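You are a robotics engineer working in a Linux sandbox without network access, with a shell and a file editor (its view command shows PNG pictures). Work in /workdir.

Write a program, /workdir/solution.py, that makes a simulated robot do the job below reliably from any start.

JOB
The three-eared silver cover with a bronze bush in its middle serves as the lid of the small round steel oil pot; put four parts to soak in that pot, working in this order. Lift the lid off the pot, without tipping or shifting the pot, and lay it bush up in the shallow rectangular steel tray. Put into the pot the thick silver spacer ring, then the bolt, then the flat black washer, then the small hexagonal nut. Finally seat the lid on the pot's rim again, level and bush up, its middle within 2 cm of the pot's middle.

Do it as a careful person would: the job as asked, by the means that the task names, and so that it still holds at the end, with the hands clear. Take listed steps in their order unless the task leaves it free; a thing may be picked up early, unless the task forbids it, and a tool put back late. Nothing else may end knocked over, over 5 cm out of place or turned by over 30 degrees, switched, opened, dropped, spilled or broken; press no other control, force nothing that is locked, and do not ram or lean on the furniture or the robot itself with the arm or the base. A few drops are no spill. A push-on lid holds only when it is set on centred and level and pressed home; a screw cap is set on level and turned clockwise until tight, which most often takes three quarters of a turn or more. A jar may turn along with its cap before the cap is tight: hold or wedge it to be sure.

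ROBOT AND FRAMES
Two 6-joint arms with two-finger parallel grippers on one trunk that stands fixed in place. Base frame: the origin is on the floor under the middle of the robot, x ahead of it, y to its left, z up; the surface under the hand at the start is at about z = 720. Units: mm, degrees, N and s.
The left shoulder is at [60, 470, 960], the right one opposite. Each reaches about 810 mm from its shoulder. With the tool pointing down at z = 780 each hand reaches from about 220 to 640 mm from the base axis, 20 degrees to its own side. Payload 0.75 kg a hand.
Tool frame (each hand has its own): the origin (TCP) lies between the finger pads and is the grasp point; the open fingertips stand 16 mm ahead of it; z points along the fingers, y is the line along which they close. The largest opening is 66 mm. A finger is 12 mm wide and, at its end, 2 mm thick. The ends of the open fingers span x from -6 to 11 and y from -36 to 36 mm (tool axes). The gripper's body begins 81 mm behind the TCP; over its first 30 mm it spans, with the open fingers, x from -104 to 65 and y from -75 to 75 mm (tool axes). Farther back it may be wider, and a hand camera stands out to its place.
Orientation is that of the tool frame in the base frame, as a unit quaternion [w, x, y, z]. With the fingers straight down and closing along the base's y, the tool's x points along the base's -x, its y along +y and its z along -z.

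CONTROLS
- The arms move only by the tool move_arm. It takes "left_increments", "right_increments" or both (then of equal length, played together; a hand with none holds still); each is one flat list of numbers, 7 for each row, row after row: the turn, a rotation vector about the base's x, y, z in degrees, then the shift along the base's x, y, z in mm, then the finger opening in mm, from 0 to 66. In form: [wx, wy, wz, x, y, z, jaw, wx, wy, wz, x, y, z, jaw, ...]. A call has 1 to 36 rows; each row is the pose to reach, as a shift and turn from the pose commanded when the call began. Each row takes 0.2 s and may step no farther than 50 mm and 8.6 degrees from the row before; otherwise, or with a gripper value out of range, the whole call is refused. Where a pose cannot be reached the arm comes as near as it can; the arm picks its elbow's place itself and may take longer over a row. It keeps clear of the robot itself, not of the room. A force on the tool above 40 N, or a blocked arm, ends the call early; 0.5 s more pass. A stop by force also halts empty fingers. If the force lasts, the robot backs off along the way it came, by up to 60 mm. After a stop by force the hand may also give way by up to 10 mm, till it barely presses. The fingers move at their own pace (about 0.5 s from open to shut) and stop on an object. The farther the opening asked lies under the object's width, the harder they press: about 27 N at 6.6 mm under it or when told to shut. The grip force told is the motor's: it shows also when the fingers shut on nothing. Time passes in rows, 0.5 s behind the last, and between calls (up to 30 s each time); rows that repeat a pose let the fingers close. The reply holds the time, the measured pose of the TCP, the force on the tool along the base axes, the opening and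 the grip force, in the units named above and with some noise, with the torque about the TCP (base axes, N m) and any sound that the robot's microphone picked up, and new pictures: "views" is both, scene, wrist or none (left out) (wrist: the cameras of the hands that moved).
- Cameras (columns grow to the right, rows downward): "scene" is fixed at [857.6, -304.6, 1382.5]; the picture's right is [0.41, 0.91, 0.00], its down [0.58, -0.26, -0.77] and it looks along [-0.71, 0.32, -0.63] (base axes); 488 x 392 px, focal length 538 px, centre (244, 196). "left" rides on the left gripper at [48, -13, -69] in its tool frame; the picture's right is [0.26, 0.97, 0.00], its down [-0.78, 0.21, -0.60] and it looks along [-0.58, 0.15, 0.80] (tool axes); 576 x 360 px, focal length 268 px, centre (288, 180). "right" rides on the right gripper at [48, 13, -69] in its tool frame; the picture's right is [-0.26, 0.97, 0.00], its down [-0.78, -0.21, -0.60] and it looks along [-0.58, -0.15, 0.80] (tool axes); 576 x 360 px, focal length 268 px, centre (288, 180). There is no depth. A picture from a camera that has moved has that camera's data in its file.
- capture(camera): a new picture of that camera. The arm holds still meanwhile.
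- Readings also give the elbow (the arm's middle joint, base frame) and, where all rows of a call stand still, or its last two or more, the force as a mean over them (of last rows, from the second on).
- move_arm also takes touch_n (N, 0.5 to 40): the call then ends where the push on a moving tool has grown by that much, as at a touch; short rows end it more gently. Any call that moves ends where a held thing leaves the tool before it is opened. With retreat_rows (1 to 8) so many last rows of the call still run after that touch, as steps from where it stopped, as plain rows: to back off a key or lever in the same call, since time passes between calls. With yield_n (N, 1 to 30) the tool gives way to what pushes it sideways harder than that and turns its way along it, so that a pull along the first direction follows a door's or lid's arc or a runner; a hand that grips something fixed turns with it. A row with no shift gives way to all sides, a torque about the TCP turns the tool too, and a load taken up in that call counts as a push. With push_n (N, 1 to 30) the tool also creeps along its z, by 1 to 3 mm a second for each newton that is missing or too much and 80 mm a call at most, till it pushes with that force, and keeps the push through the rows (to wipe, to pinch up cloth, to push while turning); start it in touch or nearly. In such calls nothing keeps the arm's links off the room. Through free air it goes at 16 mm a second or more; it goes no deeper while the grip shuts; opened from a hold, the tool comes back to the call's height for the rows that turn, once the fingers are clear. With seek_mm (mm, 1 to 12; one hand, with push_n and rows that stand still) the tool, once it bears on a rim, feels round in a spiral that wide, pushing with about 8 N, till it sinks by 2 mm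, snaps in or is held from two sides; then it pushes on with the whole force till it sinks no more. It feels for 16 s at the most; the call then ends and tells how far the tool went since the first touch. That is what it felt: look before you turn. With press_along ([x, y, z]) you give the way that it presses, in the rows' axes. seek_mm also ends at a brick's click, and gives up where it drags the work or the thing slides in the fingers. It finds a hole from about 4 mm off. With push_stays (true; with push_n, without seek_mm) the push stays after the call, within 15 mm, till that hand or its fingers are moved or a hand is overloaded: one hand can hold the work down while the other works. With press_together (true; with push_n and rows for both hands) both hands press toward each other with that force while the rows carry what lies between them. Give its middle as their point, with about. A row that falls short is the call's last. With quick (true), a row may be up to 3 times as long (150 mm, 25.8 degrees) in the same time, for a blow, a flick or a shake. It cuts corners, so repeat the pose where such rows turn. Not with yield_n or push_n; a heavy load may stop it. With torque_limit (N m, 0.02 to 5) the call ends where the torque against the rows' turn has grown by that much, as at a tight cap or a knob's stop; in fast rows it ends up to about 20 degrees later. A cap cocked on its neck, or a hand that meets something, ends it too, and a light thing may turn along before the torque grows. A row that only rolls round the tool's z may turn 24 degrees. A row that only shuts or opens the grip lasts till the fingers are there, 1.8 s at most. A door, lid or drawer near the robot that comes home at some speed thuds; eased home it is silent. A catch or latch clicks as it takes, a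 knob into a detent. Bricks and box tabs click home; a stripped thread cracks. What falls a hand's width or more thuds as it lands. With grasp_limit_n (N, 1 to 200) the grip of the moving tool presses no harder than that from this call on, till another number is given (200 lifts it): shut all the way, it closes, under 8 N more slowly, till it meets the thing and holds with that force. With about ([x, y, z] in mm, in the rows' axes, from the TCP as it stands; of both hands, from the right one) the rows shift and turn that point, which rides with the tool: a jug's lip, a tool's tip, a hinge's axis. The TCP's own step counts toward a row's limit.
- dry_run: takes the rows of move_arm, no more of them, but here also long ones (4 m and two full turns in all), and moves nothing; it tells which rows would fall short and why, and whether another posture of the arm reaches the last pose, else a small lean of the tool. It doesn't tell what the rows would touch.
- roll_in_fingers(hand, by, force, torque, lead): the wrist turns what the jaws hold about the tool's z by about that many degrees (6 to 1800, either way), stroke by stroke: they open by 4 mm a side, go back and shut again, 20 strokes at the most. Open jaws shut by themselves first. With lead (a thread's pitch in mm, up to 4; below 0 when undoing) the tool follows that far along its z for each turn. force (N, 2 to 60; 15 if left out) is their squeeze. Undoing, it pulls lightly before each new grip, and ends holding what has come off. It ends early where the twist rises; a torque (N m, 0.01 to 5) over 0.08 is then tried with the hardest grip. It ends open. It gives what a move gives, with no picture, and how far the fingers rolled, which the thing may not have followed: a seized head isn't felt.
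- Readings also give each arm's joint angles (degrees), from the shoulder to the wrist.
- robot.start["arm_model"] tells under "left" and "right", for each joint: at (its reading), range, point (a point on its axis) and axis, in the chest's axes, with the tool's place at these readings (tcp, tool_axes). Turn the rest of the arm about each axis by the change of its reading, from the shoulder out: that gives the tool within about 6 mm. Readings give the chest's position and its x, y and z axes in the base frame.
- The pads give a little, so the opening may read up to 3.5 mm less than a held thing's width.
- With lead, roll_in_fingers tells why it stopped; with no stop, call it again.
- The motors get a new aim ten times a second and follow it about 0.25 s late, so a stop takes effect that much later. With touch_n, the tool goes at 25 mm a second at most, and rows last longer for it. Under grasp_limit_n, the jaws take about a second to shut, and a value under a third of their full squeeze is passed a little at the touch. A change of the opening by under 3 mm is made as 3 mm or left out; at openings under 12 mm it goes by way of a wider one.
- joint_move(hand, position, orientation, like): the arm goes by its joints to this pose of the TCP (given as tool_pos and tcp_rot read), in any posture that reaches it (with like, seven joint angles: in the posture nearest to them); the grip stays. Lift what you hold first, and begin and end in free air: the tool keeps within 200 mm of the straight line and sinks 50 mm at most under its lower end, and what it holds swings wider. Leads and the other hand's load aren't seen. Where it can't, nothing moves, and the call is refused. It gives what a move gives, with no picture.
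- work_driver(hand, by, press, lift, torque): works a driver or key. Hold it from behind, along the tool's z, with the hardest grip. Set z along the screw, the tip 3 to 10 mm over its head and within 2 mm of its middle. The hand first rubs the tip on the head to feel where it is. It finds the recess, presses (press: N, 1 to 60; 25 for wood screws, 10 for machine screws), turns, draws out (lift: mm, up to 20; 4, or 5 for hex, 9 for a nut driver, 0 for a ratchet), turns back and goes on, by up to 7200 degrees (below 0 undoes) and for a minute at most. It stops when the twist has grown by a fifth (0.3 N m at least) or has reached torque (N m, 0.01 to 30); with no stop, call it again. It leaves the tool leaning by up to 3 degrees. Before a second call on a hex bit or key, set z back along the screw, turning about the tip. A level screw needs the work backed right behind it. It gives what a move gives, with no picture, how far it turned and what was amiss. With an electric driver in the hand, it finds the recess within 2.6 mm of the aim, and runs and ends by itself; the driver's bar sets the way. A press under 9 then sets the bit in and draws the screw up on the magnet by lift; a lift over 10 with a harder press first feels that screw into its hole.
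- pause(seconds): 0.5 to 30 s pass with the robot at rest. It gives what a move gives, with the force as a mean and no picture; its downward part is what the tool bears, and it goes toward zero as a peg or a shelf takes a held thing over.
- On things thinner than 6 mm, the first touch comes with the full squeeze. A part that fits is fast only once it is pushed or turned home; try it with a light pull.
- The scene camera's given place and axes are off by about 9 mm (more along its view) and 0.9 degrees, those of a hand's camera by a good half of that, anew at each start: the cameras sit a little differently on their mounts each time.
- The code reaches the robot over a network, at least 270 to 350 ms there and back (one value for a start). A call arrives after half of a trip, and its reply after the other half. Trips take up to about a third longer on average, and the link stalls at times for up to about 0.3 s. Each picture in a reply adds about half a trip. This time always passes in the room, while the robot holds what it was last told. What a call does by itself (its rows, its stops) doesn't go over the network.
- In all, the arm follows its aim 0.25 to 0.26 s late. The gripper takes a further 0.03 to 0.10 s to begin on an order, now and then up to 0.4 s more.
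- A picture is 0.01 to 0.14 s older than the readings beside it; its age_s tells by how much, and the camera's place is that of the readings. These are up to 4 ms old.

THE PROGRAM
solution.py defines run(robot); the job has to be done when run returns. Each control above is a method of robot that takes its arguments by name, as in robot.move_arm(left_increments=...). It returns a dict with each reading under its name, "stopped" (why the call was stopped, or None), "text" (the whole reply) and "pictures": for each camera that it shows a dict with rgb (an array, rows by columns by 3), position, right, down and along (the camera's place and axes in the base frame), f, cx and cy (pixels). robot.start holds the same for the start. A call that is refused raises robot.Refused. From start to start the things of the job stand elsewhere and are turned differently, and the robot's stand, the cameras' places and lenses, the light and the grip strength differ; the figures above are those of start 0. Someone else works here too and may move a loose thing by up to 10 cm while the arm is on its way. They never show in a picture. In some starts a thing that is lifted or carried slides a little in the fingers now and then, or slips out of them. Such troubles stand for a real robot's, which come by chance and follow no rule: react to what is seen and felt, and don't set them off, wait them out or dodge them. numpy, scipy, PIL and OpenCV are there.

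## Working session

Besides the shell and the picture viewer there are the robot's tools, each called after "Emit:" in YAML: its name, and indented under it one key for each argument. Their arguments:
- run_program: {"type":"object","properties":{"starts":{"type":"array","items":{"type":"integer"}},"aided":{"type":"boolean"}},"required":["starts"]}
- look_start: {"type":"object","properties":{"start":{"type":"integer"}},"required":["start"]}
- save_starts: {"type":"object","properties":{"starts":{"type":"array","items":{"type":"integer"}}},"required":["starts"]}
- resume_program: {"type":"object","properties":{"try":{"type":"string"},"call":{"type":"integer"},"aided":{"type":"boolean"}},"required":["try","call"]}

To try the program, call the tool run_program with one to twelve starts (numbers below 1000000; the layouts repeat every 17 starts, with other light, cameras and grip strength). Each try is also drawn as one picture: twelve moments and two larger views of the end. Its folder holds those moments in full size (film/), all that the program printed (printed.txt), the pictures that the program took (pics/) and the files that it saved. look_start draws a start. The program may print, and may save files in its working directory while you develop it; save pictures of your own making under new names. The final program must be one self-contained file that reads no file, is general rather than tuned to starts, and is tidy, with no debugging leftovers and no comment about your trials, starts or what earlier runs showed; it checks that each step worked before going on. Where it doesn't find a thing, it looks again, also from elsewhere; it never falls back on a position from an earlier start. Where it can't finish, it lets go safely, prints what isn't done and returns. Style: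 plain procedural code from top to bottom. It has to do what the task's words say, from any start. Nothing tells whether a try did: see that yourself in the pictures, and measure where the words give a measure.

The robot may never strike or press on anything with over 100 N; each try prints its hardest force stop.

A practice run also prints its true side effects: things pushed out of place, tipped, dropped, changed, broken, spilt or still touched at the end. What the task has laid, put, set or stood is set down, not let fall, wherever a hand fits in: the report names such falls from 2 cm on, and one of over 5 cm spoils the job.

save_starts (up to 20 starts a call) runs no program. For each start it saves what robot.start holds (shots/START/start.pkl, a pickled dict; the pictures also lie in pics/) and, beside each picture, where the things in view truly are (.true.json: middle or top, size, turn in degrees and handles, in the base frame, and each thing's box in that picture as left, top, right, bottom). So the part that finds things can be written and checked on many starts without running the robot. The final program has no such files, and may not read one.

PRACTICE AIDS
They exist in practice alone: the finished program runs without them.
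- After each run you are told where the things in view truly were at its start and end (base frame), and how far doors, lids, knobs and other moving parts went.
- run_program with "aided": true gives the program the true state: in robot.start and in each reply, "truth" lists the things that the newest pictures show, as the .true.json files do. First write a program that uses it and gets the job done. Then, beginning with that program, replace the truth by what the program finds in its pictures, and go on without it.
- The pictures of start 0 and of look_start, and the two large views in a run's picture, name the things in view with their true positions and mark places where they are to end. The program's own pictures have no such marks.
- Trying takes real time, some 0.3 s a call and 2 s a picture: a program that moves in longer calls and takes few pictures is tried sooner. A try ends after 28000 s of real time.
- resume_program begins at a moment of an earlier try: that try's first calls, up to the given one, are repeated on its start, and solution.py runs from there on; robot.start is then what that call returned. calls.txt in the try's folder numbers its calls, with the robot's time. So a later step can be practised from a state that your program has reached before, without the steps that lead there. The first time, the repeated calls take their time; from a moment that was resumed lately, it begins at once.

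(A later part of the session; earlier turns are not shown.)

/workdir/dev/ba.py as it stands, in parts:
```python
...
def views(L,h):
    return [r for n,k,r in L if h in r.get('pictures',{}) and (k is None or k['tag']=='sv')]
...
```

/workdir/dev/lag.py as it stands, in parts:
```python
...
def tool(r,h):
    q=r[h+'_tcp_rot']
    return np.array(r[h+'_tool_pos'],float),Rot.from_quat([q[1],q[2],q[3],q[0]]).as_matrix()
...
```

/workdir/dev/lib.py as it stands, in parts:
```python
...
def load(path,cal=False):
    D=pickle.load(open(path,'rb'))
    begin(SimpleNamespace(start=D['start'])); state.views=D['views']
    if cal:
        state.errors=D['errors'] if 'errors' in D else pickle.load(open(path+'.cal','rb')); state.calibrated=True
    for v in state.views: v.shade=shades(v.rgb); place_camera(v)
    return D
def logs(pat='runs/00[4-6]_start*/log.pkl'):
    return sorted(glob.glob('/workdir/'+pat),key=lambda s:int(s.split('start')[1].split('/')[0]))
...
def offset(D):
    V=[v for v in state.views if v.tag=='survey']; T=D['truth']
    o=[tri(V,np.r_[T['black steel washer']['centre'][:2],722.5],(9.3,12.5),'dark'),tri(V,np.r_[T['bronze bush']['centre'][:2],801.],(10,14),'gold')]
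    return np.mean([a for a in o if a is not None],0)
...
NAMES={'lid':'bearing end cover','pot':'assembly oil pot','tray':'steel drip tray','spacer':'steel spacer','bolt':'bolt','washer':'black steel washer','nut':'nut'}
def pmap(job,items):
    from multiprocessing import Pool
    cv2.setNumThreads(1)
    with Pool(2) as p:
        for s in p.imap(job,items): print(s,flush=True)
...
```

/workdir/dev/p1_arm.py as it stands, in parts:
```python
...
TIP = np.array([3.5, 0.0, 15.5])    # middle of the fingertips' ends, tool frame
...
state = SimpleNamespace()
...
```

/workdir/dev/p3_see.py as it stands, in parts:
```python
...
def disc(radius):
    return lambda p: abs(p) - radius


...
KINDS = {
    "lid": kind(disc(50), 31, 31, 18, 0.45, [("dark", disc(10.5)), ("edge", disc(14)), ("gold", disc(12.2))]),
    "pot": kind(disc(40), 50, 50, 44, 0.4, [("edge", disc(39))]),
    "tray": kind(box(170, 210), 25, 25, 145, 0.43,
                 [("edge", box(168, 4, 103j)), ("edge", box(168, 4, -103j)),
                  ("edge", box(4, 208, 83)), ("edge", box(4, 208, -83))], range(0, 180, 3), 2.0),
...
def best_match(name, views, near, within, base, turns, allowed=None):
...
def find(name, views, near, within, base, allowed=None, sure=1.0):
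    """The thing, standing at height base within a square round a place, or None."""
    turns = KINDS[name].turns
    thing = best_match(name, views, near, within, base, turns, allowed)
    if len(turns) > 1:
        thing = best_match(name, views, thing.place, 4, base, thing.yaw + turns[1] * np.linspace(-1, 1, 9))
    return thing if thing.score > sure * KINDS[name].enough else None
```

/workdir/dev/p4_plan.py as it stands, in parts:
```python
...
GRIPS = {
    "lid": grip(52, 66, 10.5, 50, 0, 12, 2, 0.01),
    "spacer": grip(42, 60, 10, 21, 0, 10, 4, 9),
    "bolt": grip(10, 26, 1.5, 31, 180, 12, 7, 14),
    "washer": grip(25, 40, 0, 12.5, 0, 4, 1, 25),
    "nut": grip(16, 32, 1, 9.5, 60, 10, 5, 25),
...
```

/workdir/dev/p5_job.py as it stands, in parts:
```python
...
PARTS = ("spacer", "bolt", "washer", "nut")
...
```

```bash
cd /workdir && cat dev/hook.py dev/build.sh dev/brief.sh dev/pick.py dev/lib.py
```

```text
# ---- development only
import pickle, traceback, functools
np.set_printoptions(precision=1, suppress=True, linewidth=200)
_out = open('trace.txt', 'w')
_T = {}
_N = {'lid':'bearing end cover','pot':'assembly oil pot','tray':'steel drip tray','spacer':'steel spacer','bolt':'bolt','washer':'black steel washer','nut':'nut'}
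_calls = [0]
def _log(*a): print('%3d %5.1f' % (_calls[0], state.reply['time_s']), *a, file=_out, flush=True)
def _fmt(x):
    if isinstance(x, SimpleNamespace) and hasattr(x, 'score'): return '%s%s y%.0f s%.2f' % (x.name, x.place, x.yaw, x.score)
    if isinstance(x, list): return '[%d]' % len(x)
    if isinstance(x, float): return '%.1f' % x
    if callable(x): return ''
    return str(x)
def _trace(name, after=False):
    if name not in globals(): return
    f = globals()[name]
    def g(*a, **k):
        r = f(*a, **k)
        extra = ''
        if after:
            h = a[0]; extra = 'miss %s w %.1f F %s' % ((pose_now(h) - state.aim[h])[:3], state.reply[h + '_gripper_width'], np.round(state.reply[h + '_force']))
        _log(name, *map(_fmt, a), '->', _fmt(r), extra)
        return r
    globals()[name] = g
for _n in ('feel_down', 'rise', 'set_jaw', 'carry'): _trace(_n, True)
for _n in ('find', 'at_best_height', 'take', 'seat_in_pot', 'allowed', 'search', 'soak', 'lay_lid', 'offset_in_hand', 'put_back', 'lower_into_pot'): _trace(_n)
_look = look
def look(hand):
    v = _look(hand); v.tag = traceback.extract_stack()[-2].name; v.truth = dict(_T); v.call = _calls[0]
    if v.tag != 'survey': _log('look', hand, v.tag, 'view', len(state.views) - 1)
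    return v
_run = run
def run(robot):
    def note(r):
        for t in r.get('truth', []):
            if 'centre' in t:
                o = _T.get(t['name'])
                if o and t['name'] in _N.values() and (np.abs(np.subtract(o['centre'], t['centre'])).max() > 1.5 or abs(o['tilt'] - t['tilt']) > 1.5):
                    d = min(np.linalg.norm(np.subtract(r.get(h + '_tool_pos', state.reply[h + '_tool_pos']), o['centre'])) for h in HANDS)
                    held = min(np.linalg.norm(np.subtract(r.get(h + '_tool_pos', state.reply[h + '_tool_pos']), t['centre'])) for h in HANDS) < 45
                    _log('   truth' if held else '   MOVED', t['name'], t['centre'], 'yaw', t['yaw'], 'tilt', t['tilt'], '' if held else 'from %s, hand %.0f away' % (o['centre'], d))
                _T[t['name']] = t
    class R:
        start = robot.start
        Refused = robot.Refused
        def __getattr__(s, n):
            def g(**k):
                r = getattr(robot, n)(**k); _calls[0] += 1; note(r)
                if r.get('stopped') or 'as far as the arm' in r['text']: _log('STOP', r.get('stopped'), r['text'][-260:].replace('\n', ' | '))
                for line in r['text'].split('\n'):
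                    if 'sound' in line or 'heard' in line: _log('SOUND', line)
                if n == 'dry_run' and 'would fall short' in r['text']: _log('DRY', r['text'][:300])
                return r
            return g
    note(robot.start)
    try:
        _run(R())
    except Exception:
        print(traceback.format_exc()[-900:])
    finally:
        for v in state.views: v.shade = v.open = None
        pickle.dump(dict(start=robot.start, views=state.views, truth=_T, errors=state.errors, bench=state.bench,
                         things=getattr(state, 'things', None), clutter=getattr(state, 'clutter', None)), open('log.pkl', 'wb'))
cd /workdir; cat dev/p[0-9]_*.py > solution.py; [ "$1" = final ] || cat dev/hook.py >> solution.py; python3 -c "import ast;ast.parse(open('solution.py').read())"
# brief.sh RUN : the notable lines of each trace
for d in $(ls -d /workdir/runs/$1_start* | sort -t t -k3 -n); do echo "== $(basename $d)"; grep -E "MOVED|STOP|SOUND|DRY|-> None *$|put_back|False" $d/trace.txt | grep -vE " (soak|lay_lid|search|feel_down|allowed) |find lid \[(3|20)\]" | cut -c1-${2:-170} | head -${3:-10}; tail -n 2 $d/printed.txt 2>/dev/null; done
import pickle,sys,cv2,numpy as np
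ims=[]
for a in sys.argv[1:]:
    r,ids=a.split(':'); D=pickle.load(open('/workdir/runs/%s/log.pkl'%r.replace('_','_start'),'rb'))
    for i in map(int,ids.split(',')):
        im=D['views'][i].rgb.copy(); cv2.putText(im,'%s:%d'%(r,i),(4,16),0,.6,(255,255,0),1); ims.append(im)
k=min(3,len(ims)) if len(ims)!=4 else 2
ims+=[ims[0]*0]*(-len(ims)%k)
cv2.imwrite('/workdir/m.png',np.vstack([np.hstack(ims[i:i+k]) for i in range(0,len(ims),k)])[...,::-1])
import os
os.environ['OMP_NUM_THREADS']=os.environ['OPENBLAS_NUM_THREADS']='1'
import glob,pickle,sys,time,os
import numpy as np
np.set_printoptions(precision=2,suppress=True,linewidth=170)
exec(''.join(open(f).read() for f in sorted(glob.glob('/workdir/dev/p[0-9]_*.py'))))
def load(path,cal=False):
    D=pickle.load(open(path,'rb'))
    begin(SimpleNamespace(start=D['start'])); state.views=D['views']
    if cal:
        state.errors=D['errors'] if 'errors' in D else pickle.load(open(path+'.cal','rb')); state.calibrated=True
    for v in state.views: v.shade=shades(v.rgb); place_camera(v)
    return D
def logs(pat='runs/00[4-6]_start*/log.pkl'):
    return sorted(glob.glob('/workdir/'+pat),key=lambda s:int(s.split('start')[1].split('/')[0]))
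def ringpos(v,P,rad,kind):
    s=.25; a=np.arange(-32,32,s)
    t,seen=from_above(v,v.rgb,P[0]+a,P[1]+a,P[2]); t=t.astype(np.float32)
    if seen[60:-60,60:-60].min()==0: return None
    f=-t.mean(2) if kind=='dark' else (t[...,0]+t[...,1])/2-t[...,2]
    b=np.arange(-18,18.01,s); rr=np.hypot(*np.meshgrid(b,b))
    T=((rr>rad[0])&(rr<rad[1])).astype(np.float32)
    m=cv2.matchTemplate(f,T,cv2.TM_CCOEFF_NORMED); i,j=np.unravel_index(m.argmax(),m.shape)
    return P+[a[i]+18,a[j]+18,0] if m.max()>.6 else None
def tri(views,P,rad,kind):
    A=np.zeros((3,3));b=np.zeros(3);c=0
    for v in views:
        W=ringpos(v,P,rad,kind)
        if W is None: continue
        d=W-v.place;d/=np.linalg.norm(d)
        if d[2]>-.75: continue
        M=np.eye(3)-np.outer(d,d);A+=M;b+=M@v.place;c+=1
    return np.linalg.solve(A,b)-P if c>2 else None
def offset(D):
    V=[v for v in state.views if v.tag=='survey']; T=D['truth']
    o=[tri(V,np.r_[T['black steel washer']['centre'][:2],722.5],(9.3,12.5),'dark'),tri(V,np.r_[T['bronze bush']['centre'][:2],801.],(10,14),'gold')]
    return np.mean([a for a in o if a is not None],0)
def fusedrgb(V,xs,ys,z):
    S=0;W=1e-9
    for v in V:
        t,seen=from_above(v,v.rgb,xs,ys,z)
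        d2=(xs[:,None]-v.place[0])**2+(ys[None]-v.place[1])**2+(v.place[2]-z)**2
        w=(seen*((v.place[2]-z)/d2*250)**2)[...,None]
        S=S+t/np.median(v.rgb[v.open>0],0)*w;W=W+w
    return (S/W*130).clip(0,255).astype(np.uint8)

NAMES={'lid':'bearing end cover','pot':'assembly oil pot','tray':'steel drip tray','spacer':'steel spacer','bolt':'bolt','washer':'black steel washer','nut':'nut'}
def pmap(job,items):
    from multiprocessing import Pool
    cv2.setNumThreads(1)
    with Pool(2) as p:
        for s in p.imap(job,items): print(s,flush=True)
def plots(grid,w=300,h=240,out='/workdir/m.png'):
    # grid: rows of (title, [(xs,ys,bgr),...])
    rows=[]
    for row in grid:
        ims=[]
        for title,sets in row:
            im=np.full((h,w,3),255,np.uint8)
            X=np.concatenate([np.ravel(s[0]) for s in sets]);Y=np.concatenate([np.ravel(s[1]) for s in sets])
            x0,x1,y0,y1=X.min(),X.max()+1e-9,Y.min(),Y.max()+1e-9
            P=lambda x,y:(int(10+(x-x0)/(x1-x0)*(w-20)),int(h-10-(y-y0)/(y1-y0)*(h-34)))
            cv2.line(im,P(x0,0),P(x1,0),(200,200,200));cv2.line(im,P(0,y0),P(0,y1),(200,200,200))
            for xs,ys,c in sets:
                for x,y in zip(xs,ys): cv2.circle(im,P(x,y),2,c,-1)
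            cv2.putText(im,'%s x%.1f..%.1f y%.2f..%.2f'%(title,x0,x1,y0,y1),(3,14),0,.42,(0,0,0),1)
            cv2.rectangle(im,(0,0),(w-1,h-1),(0,0,0));ims.append(im)
        rows.append(np.hstack(ims))
    cv2.imwrite(out,np.vstack(rows))
def joint_lag(hand,q,read,cmd):
    tip,rot,_,_=forward(hand,q)
    rt=read[0]+read[1]@TIP; ct=cmd[0]+cmd[1]@TIP
    a,ok=inverse(hand,[tip,tip+ct-rt],[rot,cmd[1]@read[1].T@rot])
    return a[1]-a[0], np.linalg.norm(tip-rt)
```

```bash
cd /workdir && grep -h -E "STOP" runs/0{08,09,10,11,12}_start*/trace.txt 2>/dev/null | cut -c1-330 | head -8; ls runs/012_start1; grep -E "find pot|find tray|find bolt|look .*(lower_into|look_round|watch|lay_lid)" runs/012_start1/trace.txt | cut -c1-150 | head -60
```

```text
 86 213.7 STOP stopped in row 20 (right hand): the held thing left the tool; the commanded pose is now the measured one ints allow a turn about the tool's z of: [240.0, -100.0] | chest position: [-0.1, 0.0, 960.1] | chest axes: [[1.0, 0.0, 0.0], [0.0, 1.0, 0.0], [0.0, 0.0, 1.0]] | stopped in row 20 (right hand): the held thing l
calls.txt
film
film.png
log.pkl
pics
printed.txt
solution.py
trace.txt
 44  95.8 find tray [20] [440.   0.] 450 719.4 -> tray[321.7 231.  719.4] y101 s0.57 
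 44  95.8 find bolt [20] [440.   0.] 450 719.4  -> bolt[ 467.8 -224.4  719.4] y68 s0.52 
 58 153.1 look right watch view 22
 58 153.1 find tray [1] [321.7 231.  723.4] 30 719.4 -> tray[321.4 225.4 719.4] y102 s0.26 
 59 153.1 look left lay_lid view 23
 69 173.4 look left look_round view 24
 71 178.7 look left look_round view 25
 74 187.1 look left look_round view 26
 88 216.7 look right lower_into_pot view 29
 88 216.7 find pot [1] [396.    1.3 719.4] 25 719.4 -> pot[398.9   2.2 719.4] y0 s0.28 
102 240.6 look right look_round view 30
104 245.3 look right look_round view 31
109 256.1 find bolt [1] [ 467.8 -224.4  719.4] 30 719.4 -> bolt[ 468.9 -223.6  719.4] y68 s0.48 
111 259.1 find bolt [1] [ 468.9 -223.6  719.4] 30 719.4 -> bolt[ 473.4 -213.1  719.4] y246 s0.39 
116 269.6 look right look_round view 34
118 274.3 look right look_round view 35
120 280.5 look right look_round view 36
120 280.5 find bolt [3] [ 473.4 -213.1  719.4] 130 719.4  -> bolt[ 467.3 -223.1  719.4] y66 s0.53 
125 290.7 find bolt [1] [ 467.3 -223.1  719.4] 30 719.4 -> bolt[ 469.3 -223.2  719.4] y69 s0.47 
127 293.8 find bolt [1] [ 469.3 -223.2  719.4] 30 719.4 -> bolt[ 473.4 -213.2  719.4] y69 s0.42 
132 304.2 look right look_round view 39
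134 309.0 look right look_round view 40
136 315.1 look right look_round view 41
136 315.1 find bolt [3] [ 473.4 -213.2  719.4] 130 719.4  -> bolt[ 466.9 -224.4  719.4] y64 s0.51 
141 325.1 find bolt [1] [ 466.9 -224.4  719.4] 30 719.4 -> bolt[ 468.8 -223.6  719.4] y68 s0.48 
143 328.2 find bolt [1] [ 468.8 -223.6  719.4] 30 719.4 -> bolt[ 470.8 -218.7  719.4] y66 s0.45 
151 343.7 look right lower_into_pot view 44
151 343.7 find pot [1] [398.9   2.2 719.4] 25 719.4 -> pot[397.   -0.7 719.4] y0 s0.29 
151 343.7 find bolt [1] [399.9  -0.  800.4] 14 791.0 -> None 
165 367.6 look right look_round view 45
167 371.6 look right look_round view 46
182 397.7 look right lower_into_pot view 49
182 397.7 find pot [1] [397.   -0.7 719.4] 25 719.4 -> pot[397.9  -1.2 719.4] y0 s0.39 
195 420.0 look right look_round view 50
197 424.8 look right look_round view 51
211 454.6 look right lower_into_pot view 54
211 454.6 find pot [1] [397.9  -1.2 719.4] 25 719.4 -> pot[396.1   0.7 719.4] y0 s0.35 
224 476.3 look right look_round view 55
226 481.1 look right look_round view 56
```

```bash
cd /workdir && python3 dev/pick.py 012_1:29,44,49,54,32,33,30,45,55 && python3 - <<'E'
import cv2
m=cv2.imread('/workdir/m.png'); print(m.shape)
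E
```

```text
(1080, 1728, 3)
```

View /workdir/m.png

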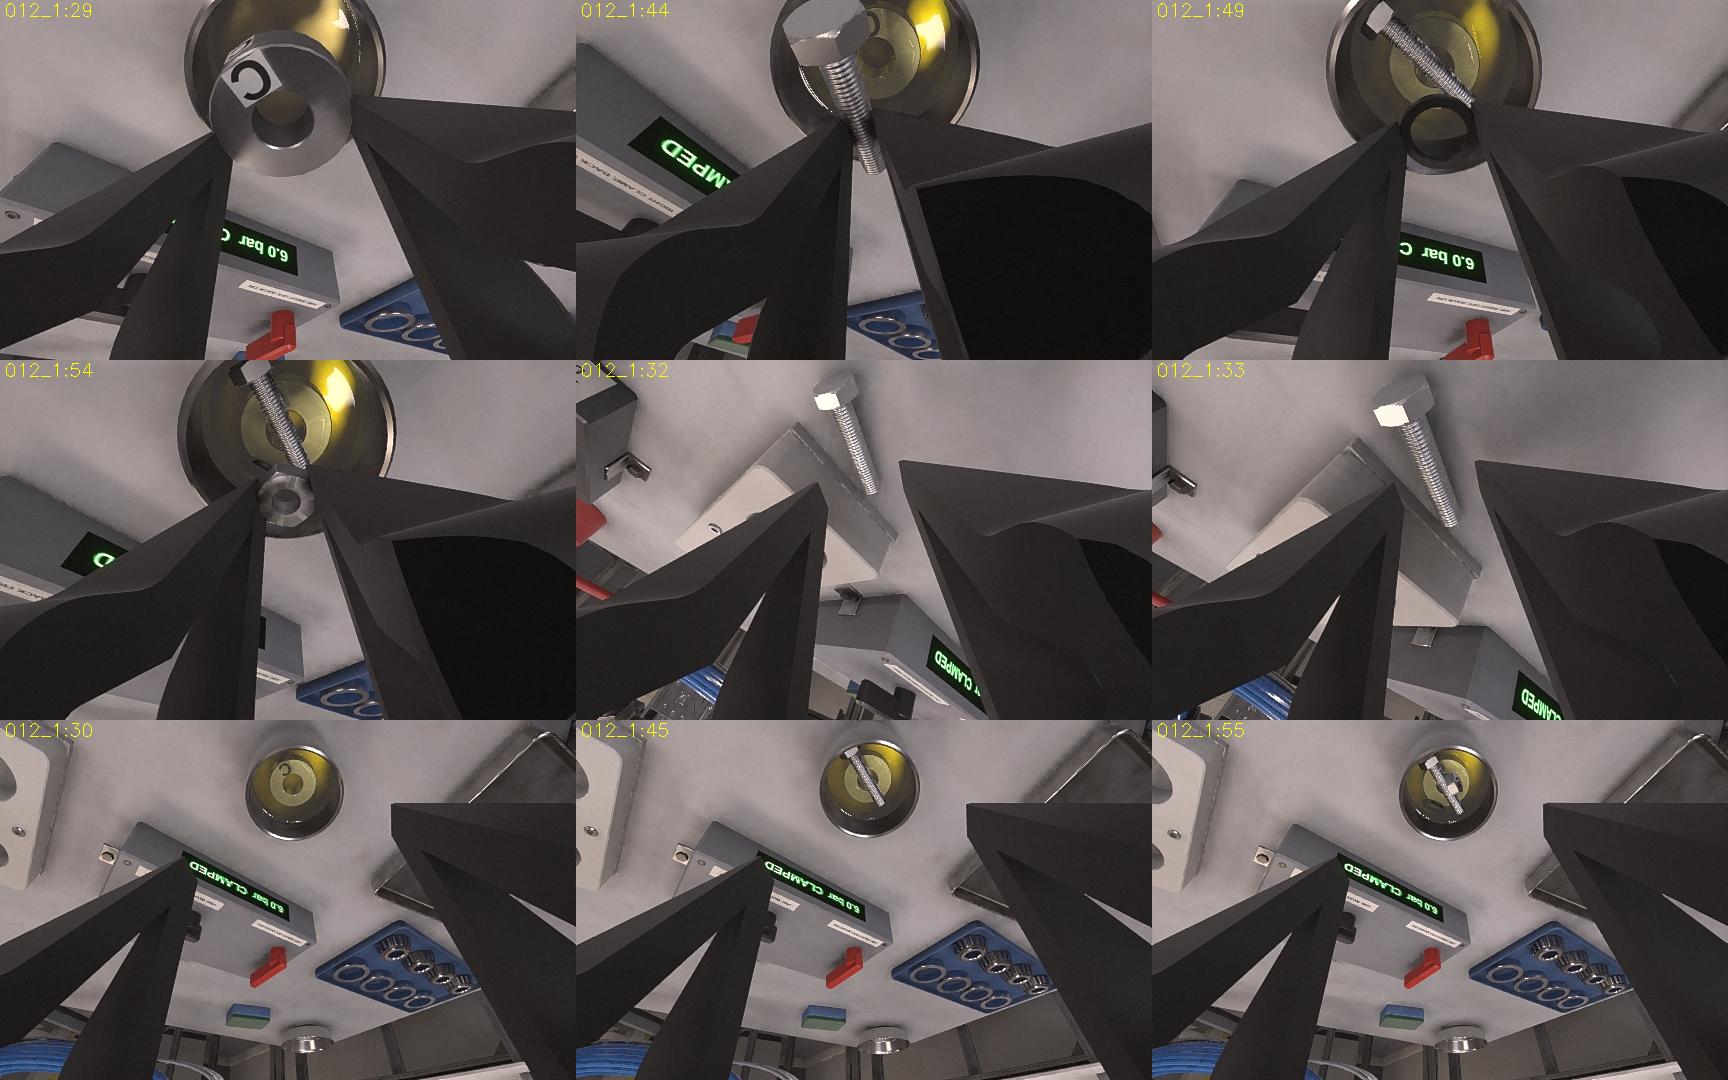

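```bash
cd /workdir && cat > dev/t20.py <<'E'
exec(open('/workdir/dev/lib.py').read())
T={'r39':[("edge", disc(39))],'37+40':[("edge", disc(37)),("edge", disc(40))],'40':[("edge", disc(40))],'37':[("edge", disc(37))],'37.5+39.5':[("edge", disc(37.5)),("edge", disc(39.5))]}
def job(p):
    D=load(p,True); out=[p.split('/')[-2]]
    b=D['bench']; off=offset(D)
    for k,m in T.items():
        KINDS['pot'].marks=m; s=[]
        for i,v in enumerate(state.views):
            if v.tag in('lower_into_pot',) or (v.tag=='look_round' and state.views[i-1].tag=='lower_into_pot'):
                P=np.array(v.truth['assembly oil pot']['centre'])+off; P[2]=b
                V=[v] if v.tag!='look_round' else state.views[i:i+2]
                t=best_match('pot',V,P,25,b,[0])
                f=best_match('pot',V,P,60,b,[0],lambda p:abs(p-complex(*P[:2]))>12)
                s.append('%s%.1f %.2f/%.2f'%('' if len(V)==1 else '*',np.hypot(*(t.place-P)[:2]),t.score,f.score))
        out.append('%-9s '%k+' | '.join(s))
    return '\n'.join(out)
pmap(job,logs('runs/01[02]_start[0-3]/log.pkl'))
E
python3 dev/t20.py
```

```text
012_start0
r39       
37+40     
40        
37        
37.5+39.5 
010_start0
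r39       
37+40     
40        
37        
37.5+39.5 
numpy/_core/fromnumeric.py:3860: RuntimeWarning: Mean of empty slice.
  return _methods._mean(a, axis=axis, dtype=dtype,
numpy/_core/_methods.py:144: RuntimeWarning: invalid value encountered in scalar divide
  ret = ret.dtype.type(ret / rcount)
numpy/_core/fromnumeric.py:3860: RuntimeWarning: Mean of empty slice.
  return _methods._mean(a, axis=axis, dtype=dtype,
numpy/_core/_methods.py:144: RuntimeWarning: invalid value encountered in scalar divide
  ret = ret.dtype.type(ret / rcount)
multiprocessing.pool.RemoteTraceback: 
"""
Traceback (most recent call last):
  File "/workdir/dev/t20.py", line 12, in job
    t=best_match('pot',V,P,25,b,[0])
  File "<string>", line 554, in best_match
  File "<string>", line 525, in likeness
IndexError: index 0 is out of bounds for axis 0 with size 0
"""

The above exception was the direct cause of the following exception:

Traceback (most recent call last):
  File "/workdir/dev/t20.py", line 17, in <module>
    pmap(job,logs('runs/01[02]_start[0-3]/log.pkl'))
    ~~~~^^^^^^^^^^^^^^^^^^^^^^^^^^^^^^^^^^^^^^^^^^^^
  File "<string>", line 52, in pmap
IndexError: index 0 is out of bounds for axis 0 with size 0
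```

```bash
cd /workdir && python3 - <<'E'
s=open('dev/lib.py').read()
s=s.replace("V=[v for v in state.views if v.tag=='survey']; T=D['truth']","V=[v for v in state.views if v.tag=='survey'][:20]; T=getattr(V[-1],'truth',D['truth'])")
open('dev/lib.py','w').write(s)
E
python3 dev/t20.py 2>&1 | cut -c1-200
```

```text
012_start0
r39       
37+40     
40        
37        
37.5+39.5 
010_start0
r39       
37+40     
40        
37        
37.5+39.5 
012_start1
r39       2.9 0.28/0.19 | *1.3 0.73/0.21 | 1.0 0.29/0.13 | *0.8 0.73/0.25 | 2.0 0.40/0.14 | *1.6 0.73/0.24 | 2.0 0.35/0.13 | *1.7 0.74/0.24
37+40     0.4 0.26/0.15 | *0.5 0.69/0.20 | 0.3 0.26/0.11 | *0.5 0.70/0.20 | 0.1 0.35/0.12 | *0.3 0.72/0.21 | 0.4 0.33/0.12 | *0.4 0.73/0.21
40        3.6 0.30/0.16 | *0.2 0.71/0.21 | 0.3 0.31/0.13 | *0.2 0.75/0.24 | 0.7 0.37/0.15 | *0.3 0.70/0.24 | 0.4 0.34/0.12 | *0.4 0.70/0.23
37        17.0 0.25/0.25 | *0.7 0.68/0.23 | 3.3 0.26/0.14 | *0.8 0.68/0.27 | 3.8 0.35/0.15 | *0.6 0.73/0.28 | 3.7 0.31/0.16 | *0.6 0.76/0.29
37.5+39.5 1.0 0.26/0.16 | *0.7 0.69/0.20 | 1.4 0.27/0.11 | *0.7 0.72/0.21 | 1.8 0.35/0.12 | *0.7 0.72/0.23 | 1.3 0.33/0.12 | *0.7 0.73/0.23
012_start2
r39       
37+40     
40        
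37        
37.5+39.5 
012_start3
r39       1.9 0.43/0.19 | *1.5 0.73/0.25 | 1.0 0.44/0.18 | *1.6 0.75/0.30 | 1.3 0.50/0.19 | *1.8 0.74/0.28 | 1.5 0.43/0.20 | *0.9 0.76/0.30
37+40     1.3 0.41/0.16 | *0.0 0.72/0.22 | 0.4 0.39/0.17 | *0.1 0.73/0.26 | 0.4 0.43/0.17 | *0.2 0.74/0.25 | 0.2 0.40/0.19 | *0.1 0.73/0.27
40        1.3 0.44/0.18 | *0.2 0.72/0.23 | 0.3 0.46/0.16 | *0.1 0.72/0.29 | 0.3 0.51/0.19 | *0.3 0.74/0.30 | 0.2 0.46/0.19 | *0.2 0.75/0.29
37        2.3 0.44/0.20 | *0.2 0.71/0.28 | 3.5 0.42/0.21 | *0.2 0.74/0.34 | 3.7 0.39/0.23 | *0.3 0.74/0.33 | 3.3 0.42/0.24 | *0.2 0.71/0.34
37.5+39.5 1.4 0.41/0.16 | *0.1 0.72/0.24 | 0.8 0.38/0.17 | *0.1 0.72/0.27 | 0.3 0.44/0.18 | *0.3 0.74/0.27 | 0.6 0.40/0.19 | *0.2 0.73/0.29
```

```bash
cd /workdir && sed -i 's/\[("edge", disc(39))\]/[("edge", disc(37)), ("edge", disc(40))]/' dev/p3_see.py && cat > dev/t21.py <<'E'
exec(open('/workdir/dev/lib.py').read())
def job(p):
    D=load(p,True); out=[p.split('/')[-2]]
    b=D['bench']; off=offset(D); V=state.views
    for i,v in enumerate(V):
        if v.tag=='take' and V[i-1].tag=='take':
            tip=v.tcp
            name=min(('lid',)+PARTS,key=lambda n:np.linalg.norm(np.array(v.truth[NAMES[n]]['centre'])-tip))
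            T=v.truth[NAMES[name]]
            P=np.array(T['centre'])+off; P[2]=b+(50 if name=='lid' else 0)
            s=[]
            for W in ([V[i-1]],[v],[V[i-1],v]):
                t=find(name,W,P,30,P[2],sure=0)
                e=complex(*(t.place-P)[:2])*np.exp(-1j*np.radians(t.yaw if name=='bolt' else 0))
                s.append('%5.1f %5.1f y%3.0f s%.2f'%(e.real,e.imag,t.yaw,t.score))
            out.append('%-7s'%name+' | '.join(s)+'  true yaw %s'%T['yaw'])
    return '\n'.join(out)
pmap(job,logs('runs/01[012]_start[0-5]/log.pkl'))
E
python3 dev/t21.py 2>&1 | cut -c1-200
```

```text
012_start0
lid      1.3  -1.6 y  0 s0.67 |   1.9  -1.5 y  0 s0.74 |   1.4  -1.3 y  0 s0.71  true yaw -90.0
lid      1.8  -1.8 y  0 s0.68 |   1.7  -1.3 y  0 s0.77 |   1.8  -1.5 y  0 s0.73  true yaw -91.0
lid      2.0  -1.3 y  0 s0.72 |   1.5  -0.9 y  0 s0.74 |   1.7  -1.1 y  0 s0.73  true yaw -91.0
lid      1.0  -1.3 y  0 s0.74 |   1.0  -1.1 y  0 s0.78 |   1.0  -1.1 y  0 s0.77  true yaw -92.0
lid      1.4  -1.0 y  0 s0.71 |   0.9  -0.6 y  0 s0.75 |   1.0  -0.7 y  0 s0.74  true yaw -91.0
010_start0
lid      0.4  -2.1 y  0 s0.67 |   1.0  -1.8 y  0 s0.73 |   0.8  -2.0 y  0 s0.71  true yaw -90.0
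spacer   0.6  -0.0 y  0 s0.56 |   0.5  -0.0 y  0 s0.54 |   0.6  -0.0 y  0 s0.55  true yaw 87.0
bolt    -1.5  -1.3 y284 s0.55 |  -2.3  -1.2 y284 s0.52 |  -1.7  -1.3 y284 s0.53  true yaw -76.0
washer  -2.0   1.5 y  0 s0.69 |  -2.2   1.4 y  0 s0.71 |  -2.1   1.5 y  0 s0.70  true yaw 49.0
nut      3.2   1.0 y 48 s0.80 |   3.3   0.2 y 18 s0.71 |   3.2   0.6 y 52 s0.74  true yaw -73.0
nut      3.5   0.9 y 42 s0.76 |   3.5   1.1 y 42 s0.80 |   3.5   1.0 y 42 s0.78  true yaw -73.0
nut      3.2   0.8 y 42 s0.78 |   3.6   1.0 y 48 s0.80 |   3.4   0.9 y 42 s0.78  true yaw -73.0
nut      3.3   1.0 y 42 s0.76 |   3.4   1.2 y 20 s0.79 |   3.3   1.1 y 42 s0.77  true yaw -73.0
012_start1
lid     -1.2   0.6 y  0 s0.64 |  -0.3   0.7 y  0 s0.66 |  -0.7   0.8 y  0 s0.64  true yaw -90.0
spacer   1.1  -0.0 y  0 s0.72 |   1.2   0.3 y  0 s0.63 |   1.2   0.1 y  0 s0.67  true yaw -29.0
bolt     2.4  -1.7 y 69 s0.48 | -14.2   1.6 y246 s0.39 |   2.5  -1.7 y 69 s0.42  true yaw 64.0
bolt     3.1  -2.1 y 69 s0.47 |  13.8  -2.4 y 69 s0.42 |   3.0  -2.1 y 69 s0.43  true yaw 64.0
bolt     2.2  -1.6 y 68 s0.48 |   8.1  -1.6 y 66 s0.44 |   8.1  -1.6 y 66 s0.45  true yaw 64.0
washer   0.3   0.5 y  0 s0.70 |   0.3   0.4 y  0 s0.67 |   0.3   0.4 y  0 s0.69  true yaw 11.0
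nut      0.6  -0.7 y 32 s0.80 |   1.1  -1.5 y 42 s0.69 |   0.9  -1.1 y 35 s0.71  true yaw 90.0
012_start2
lid     -1.1   0.2 y  0 s0.64 |  -0.0   0.2 y  0 s0.62 |  -0.4   0.1 y  0 s0.61  true yaw -90.0
spacer  -0.4   0.3 y  0 s0.56 |   0.0   0.1 y  0 s0.48 |  -0.2   0.2 y  0 s0.51  true yaw 50.0
012_start3
lid     -0.2   0.3 y  0 s0.59 |  -0.9   1.1 y  0 s0.57 |  -0.7   1.0 y  0 s0.57  true yaw -90.0
spacer   0.6  -0.2 y  0 s0.66 |   0.3  -0.5 y  0 s0.65 |   0.4  -0.3 y  0 s0.65  true yaw 169.0
bolt    -0.6   0.7 y266 s0.58 |  -1.8   0.3 y266 s0.56 |  -1.1   0.4 y266 s0.57  true yaw -95.0
washer  -0.5  -0.5 y  0 s0.78 |  -0.3  -0.6 y  0 s0.73 |  -0.4  -0.5 y  0 s0.75  true yaw -79.0
nut      0.6   0.0 y 20 s0.79 |   1.0  -0.3 y -5 s0.56 |   0.7  -0.3 y 55 s0.66  true yaw 22.0
```

```bash
cd /workdir && cat > dev/t22.py <<'E'
exec(open('/workdir/dev/lib.py').read())
H={'lid':15.5,'spacer':8,'bolt':8.3,'washer':1.5,'nut':4}
def job(p):
    D=load(p,True); out=[p.split('/')[-2]]
    b=D['bench']; off=offset(D); V=state.views
    for i,v in enumerate(V):
        if v.tag in('lower_into_pot','lay_lid'):
            tip=v.tcp+v.tool@TIP
            name=min(('lid',)+PARTS,key=lambda n:np.linalg.norm(np.array(v.truth[NAMES[n]]['centre'])-tip))
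            T=v.truth[NAMES[name]]
            P=np.array(T['centre'])+off; P[2]-=T['size'][2]/2 if 0 else H[name]
            t=find(name,[v],tip,14,tip[2]-GRIPS[name].height-2,sure=0)
            out.append('%-7s true-tip %s seen-tip %s y%.0f s%.2f true yaw %s tilt %s size %s'%(name,P-tip,t.place-tip,t.yaw,t.score,T['yaw'],T['tilt'],T['size']))
    return '\n'.join(out)
pmap(job,logs('runs/01[012]_start[0-5]/log.pkl'))
E
python3 dev/t22.py 2>&1 | cut -c1-200
```

```text
012_start0
010_start0
012_start1
lid     true-tip [  1.45   1.09 -20.25] seen-tip [  1.05   0.79 -12.5 ] y0 s0.65 true yaw -90.0 tilt 0 size [84.0, 84.0, 20.0]
spacer  true-tip [ -4.32  -3.94 -13.29] seen-tip [ -3.94  -3.96 -12.  ] y0 s0.52 true yaw -23.0 tilt 2 size [42.0, 42.0, 16.0]
bolt    true-tip [-2.77 -6.3  -8.34] seen-tip [-12.76  -7.1   -3.5 ] y22 s0.19 true yaw 66.0 tilt 13 size [58.0, 20.0, 17.0]
washer  true-tip [ 1.    0.63 -3.59] seen-tip [-0.4   0.92 -2.  ] y0 s0.43 true yaw 51.0 tilt 9 size [25.0, 25.0, 3.0]
nut     true-tip [ 0.06  0.53 -3.54] seen-tip [ 7.23 11.19 -3.  ] y60 s0.38 true yaw 60.0 tilt 6 size [19.0, 16.0, 8.0]
012_start2
lid     true-tip [ -0.93   0.58 -19.04] seen-tip [  0.35  -0.69 -12.5 ] y0 s0.57 true yaw -90.0 tilt 0 size [84.0, 84.0, 20.0]
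012_start3
lid     true-tip [ -1.09   2.66 -18.92] seen-tip [ -0.17   2.16 -12.5 ] y0 s0.56 true yaw -95.0 tilt 1 size [84.0, 84.0, 20.0]
spacer  true-tip [ -1.2   -2.22 -13.07] seen-tip [ -1.78  -2.45 -12.  ] y0 s0.57 true yaw -142.0 tilt 1 size [42.0, 42.0, 16.0]
bolt    true-tip [-0.35 -1.58 -3.79] seen-tip [ -0.55 -18.    -3.5 ] y84 s0.24 true yaw -91.0 tilt 1 size [58.0, 20.0, 17.0]
washer  true-tip [ 0.18  1.02 -4.57] seen-tip [-0.59  0.34 -2.  ] y0 s0.30 true yaw -59.0 tilt 0 size [25.0, 25.0, 3.0]
nut     true-tip [-0.34 -1.23 -4.27] seen-tip [  4.12 -12.25  -3.  ] y30 s0.34 true yaw 30.0 tilt 1 size [19.0, 16.0, 8.0]
```

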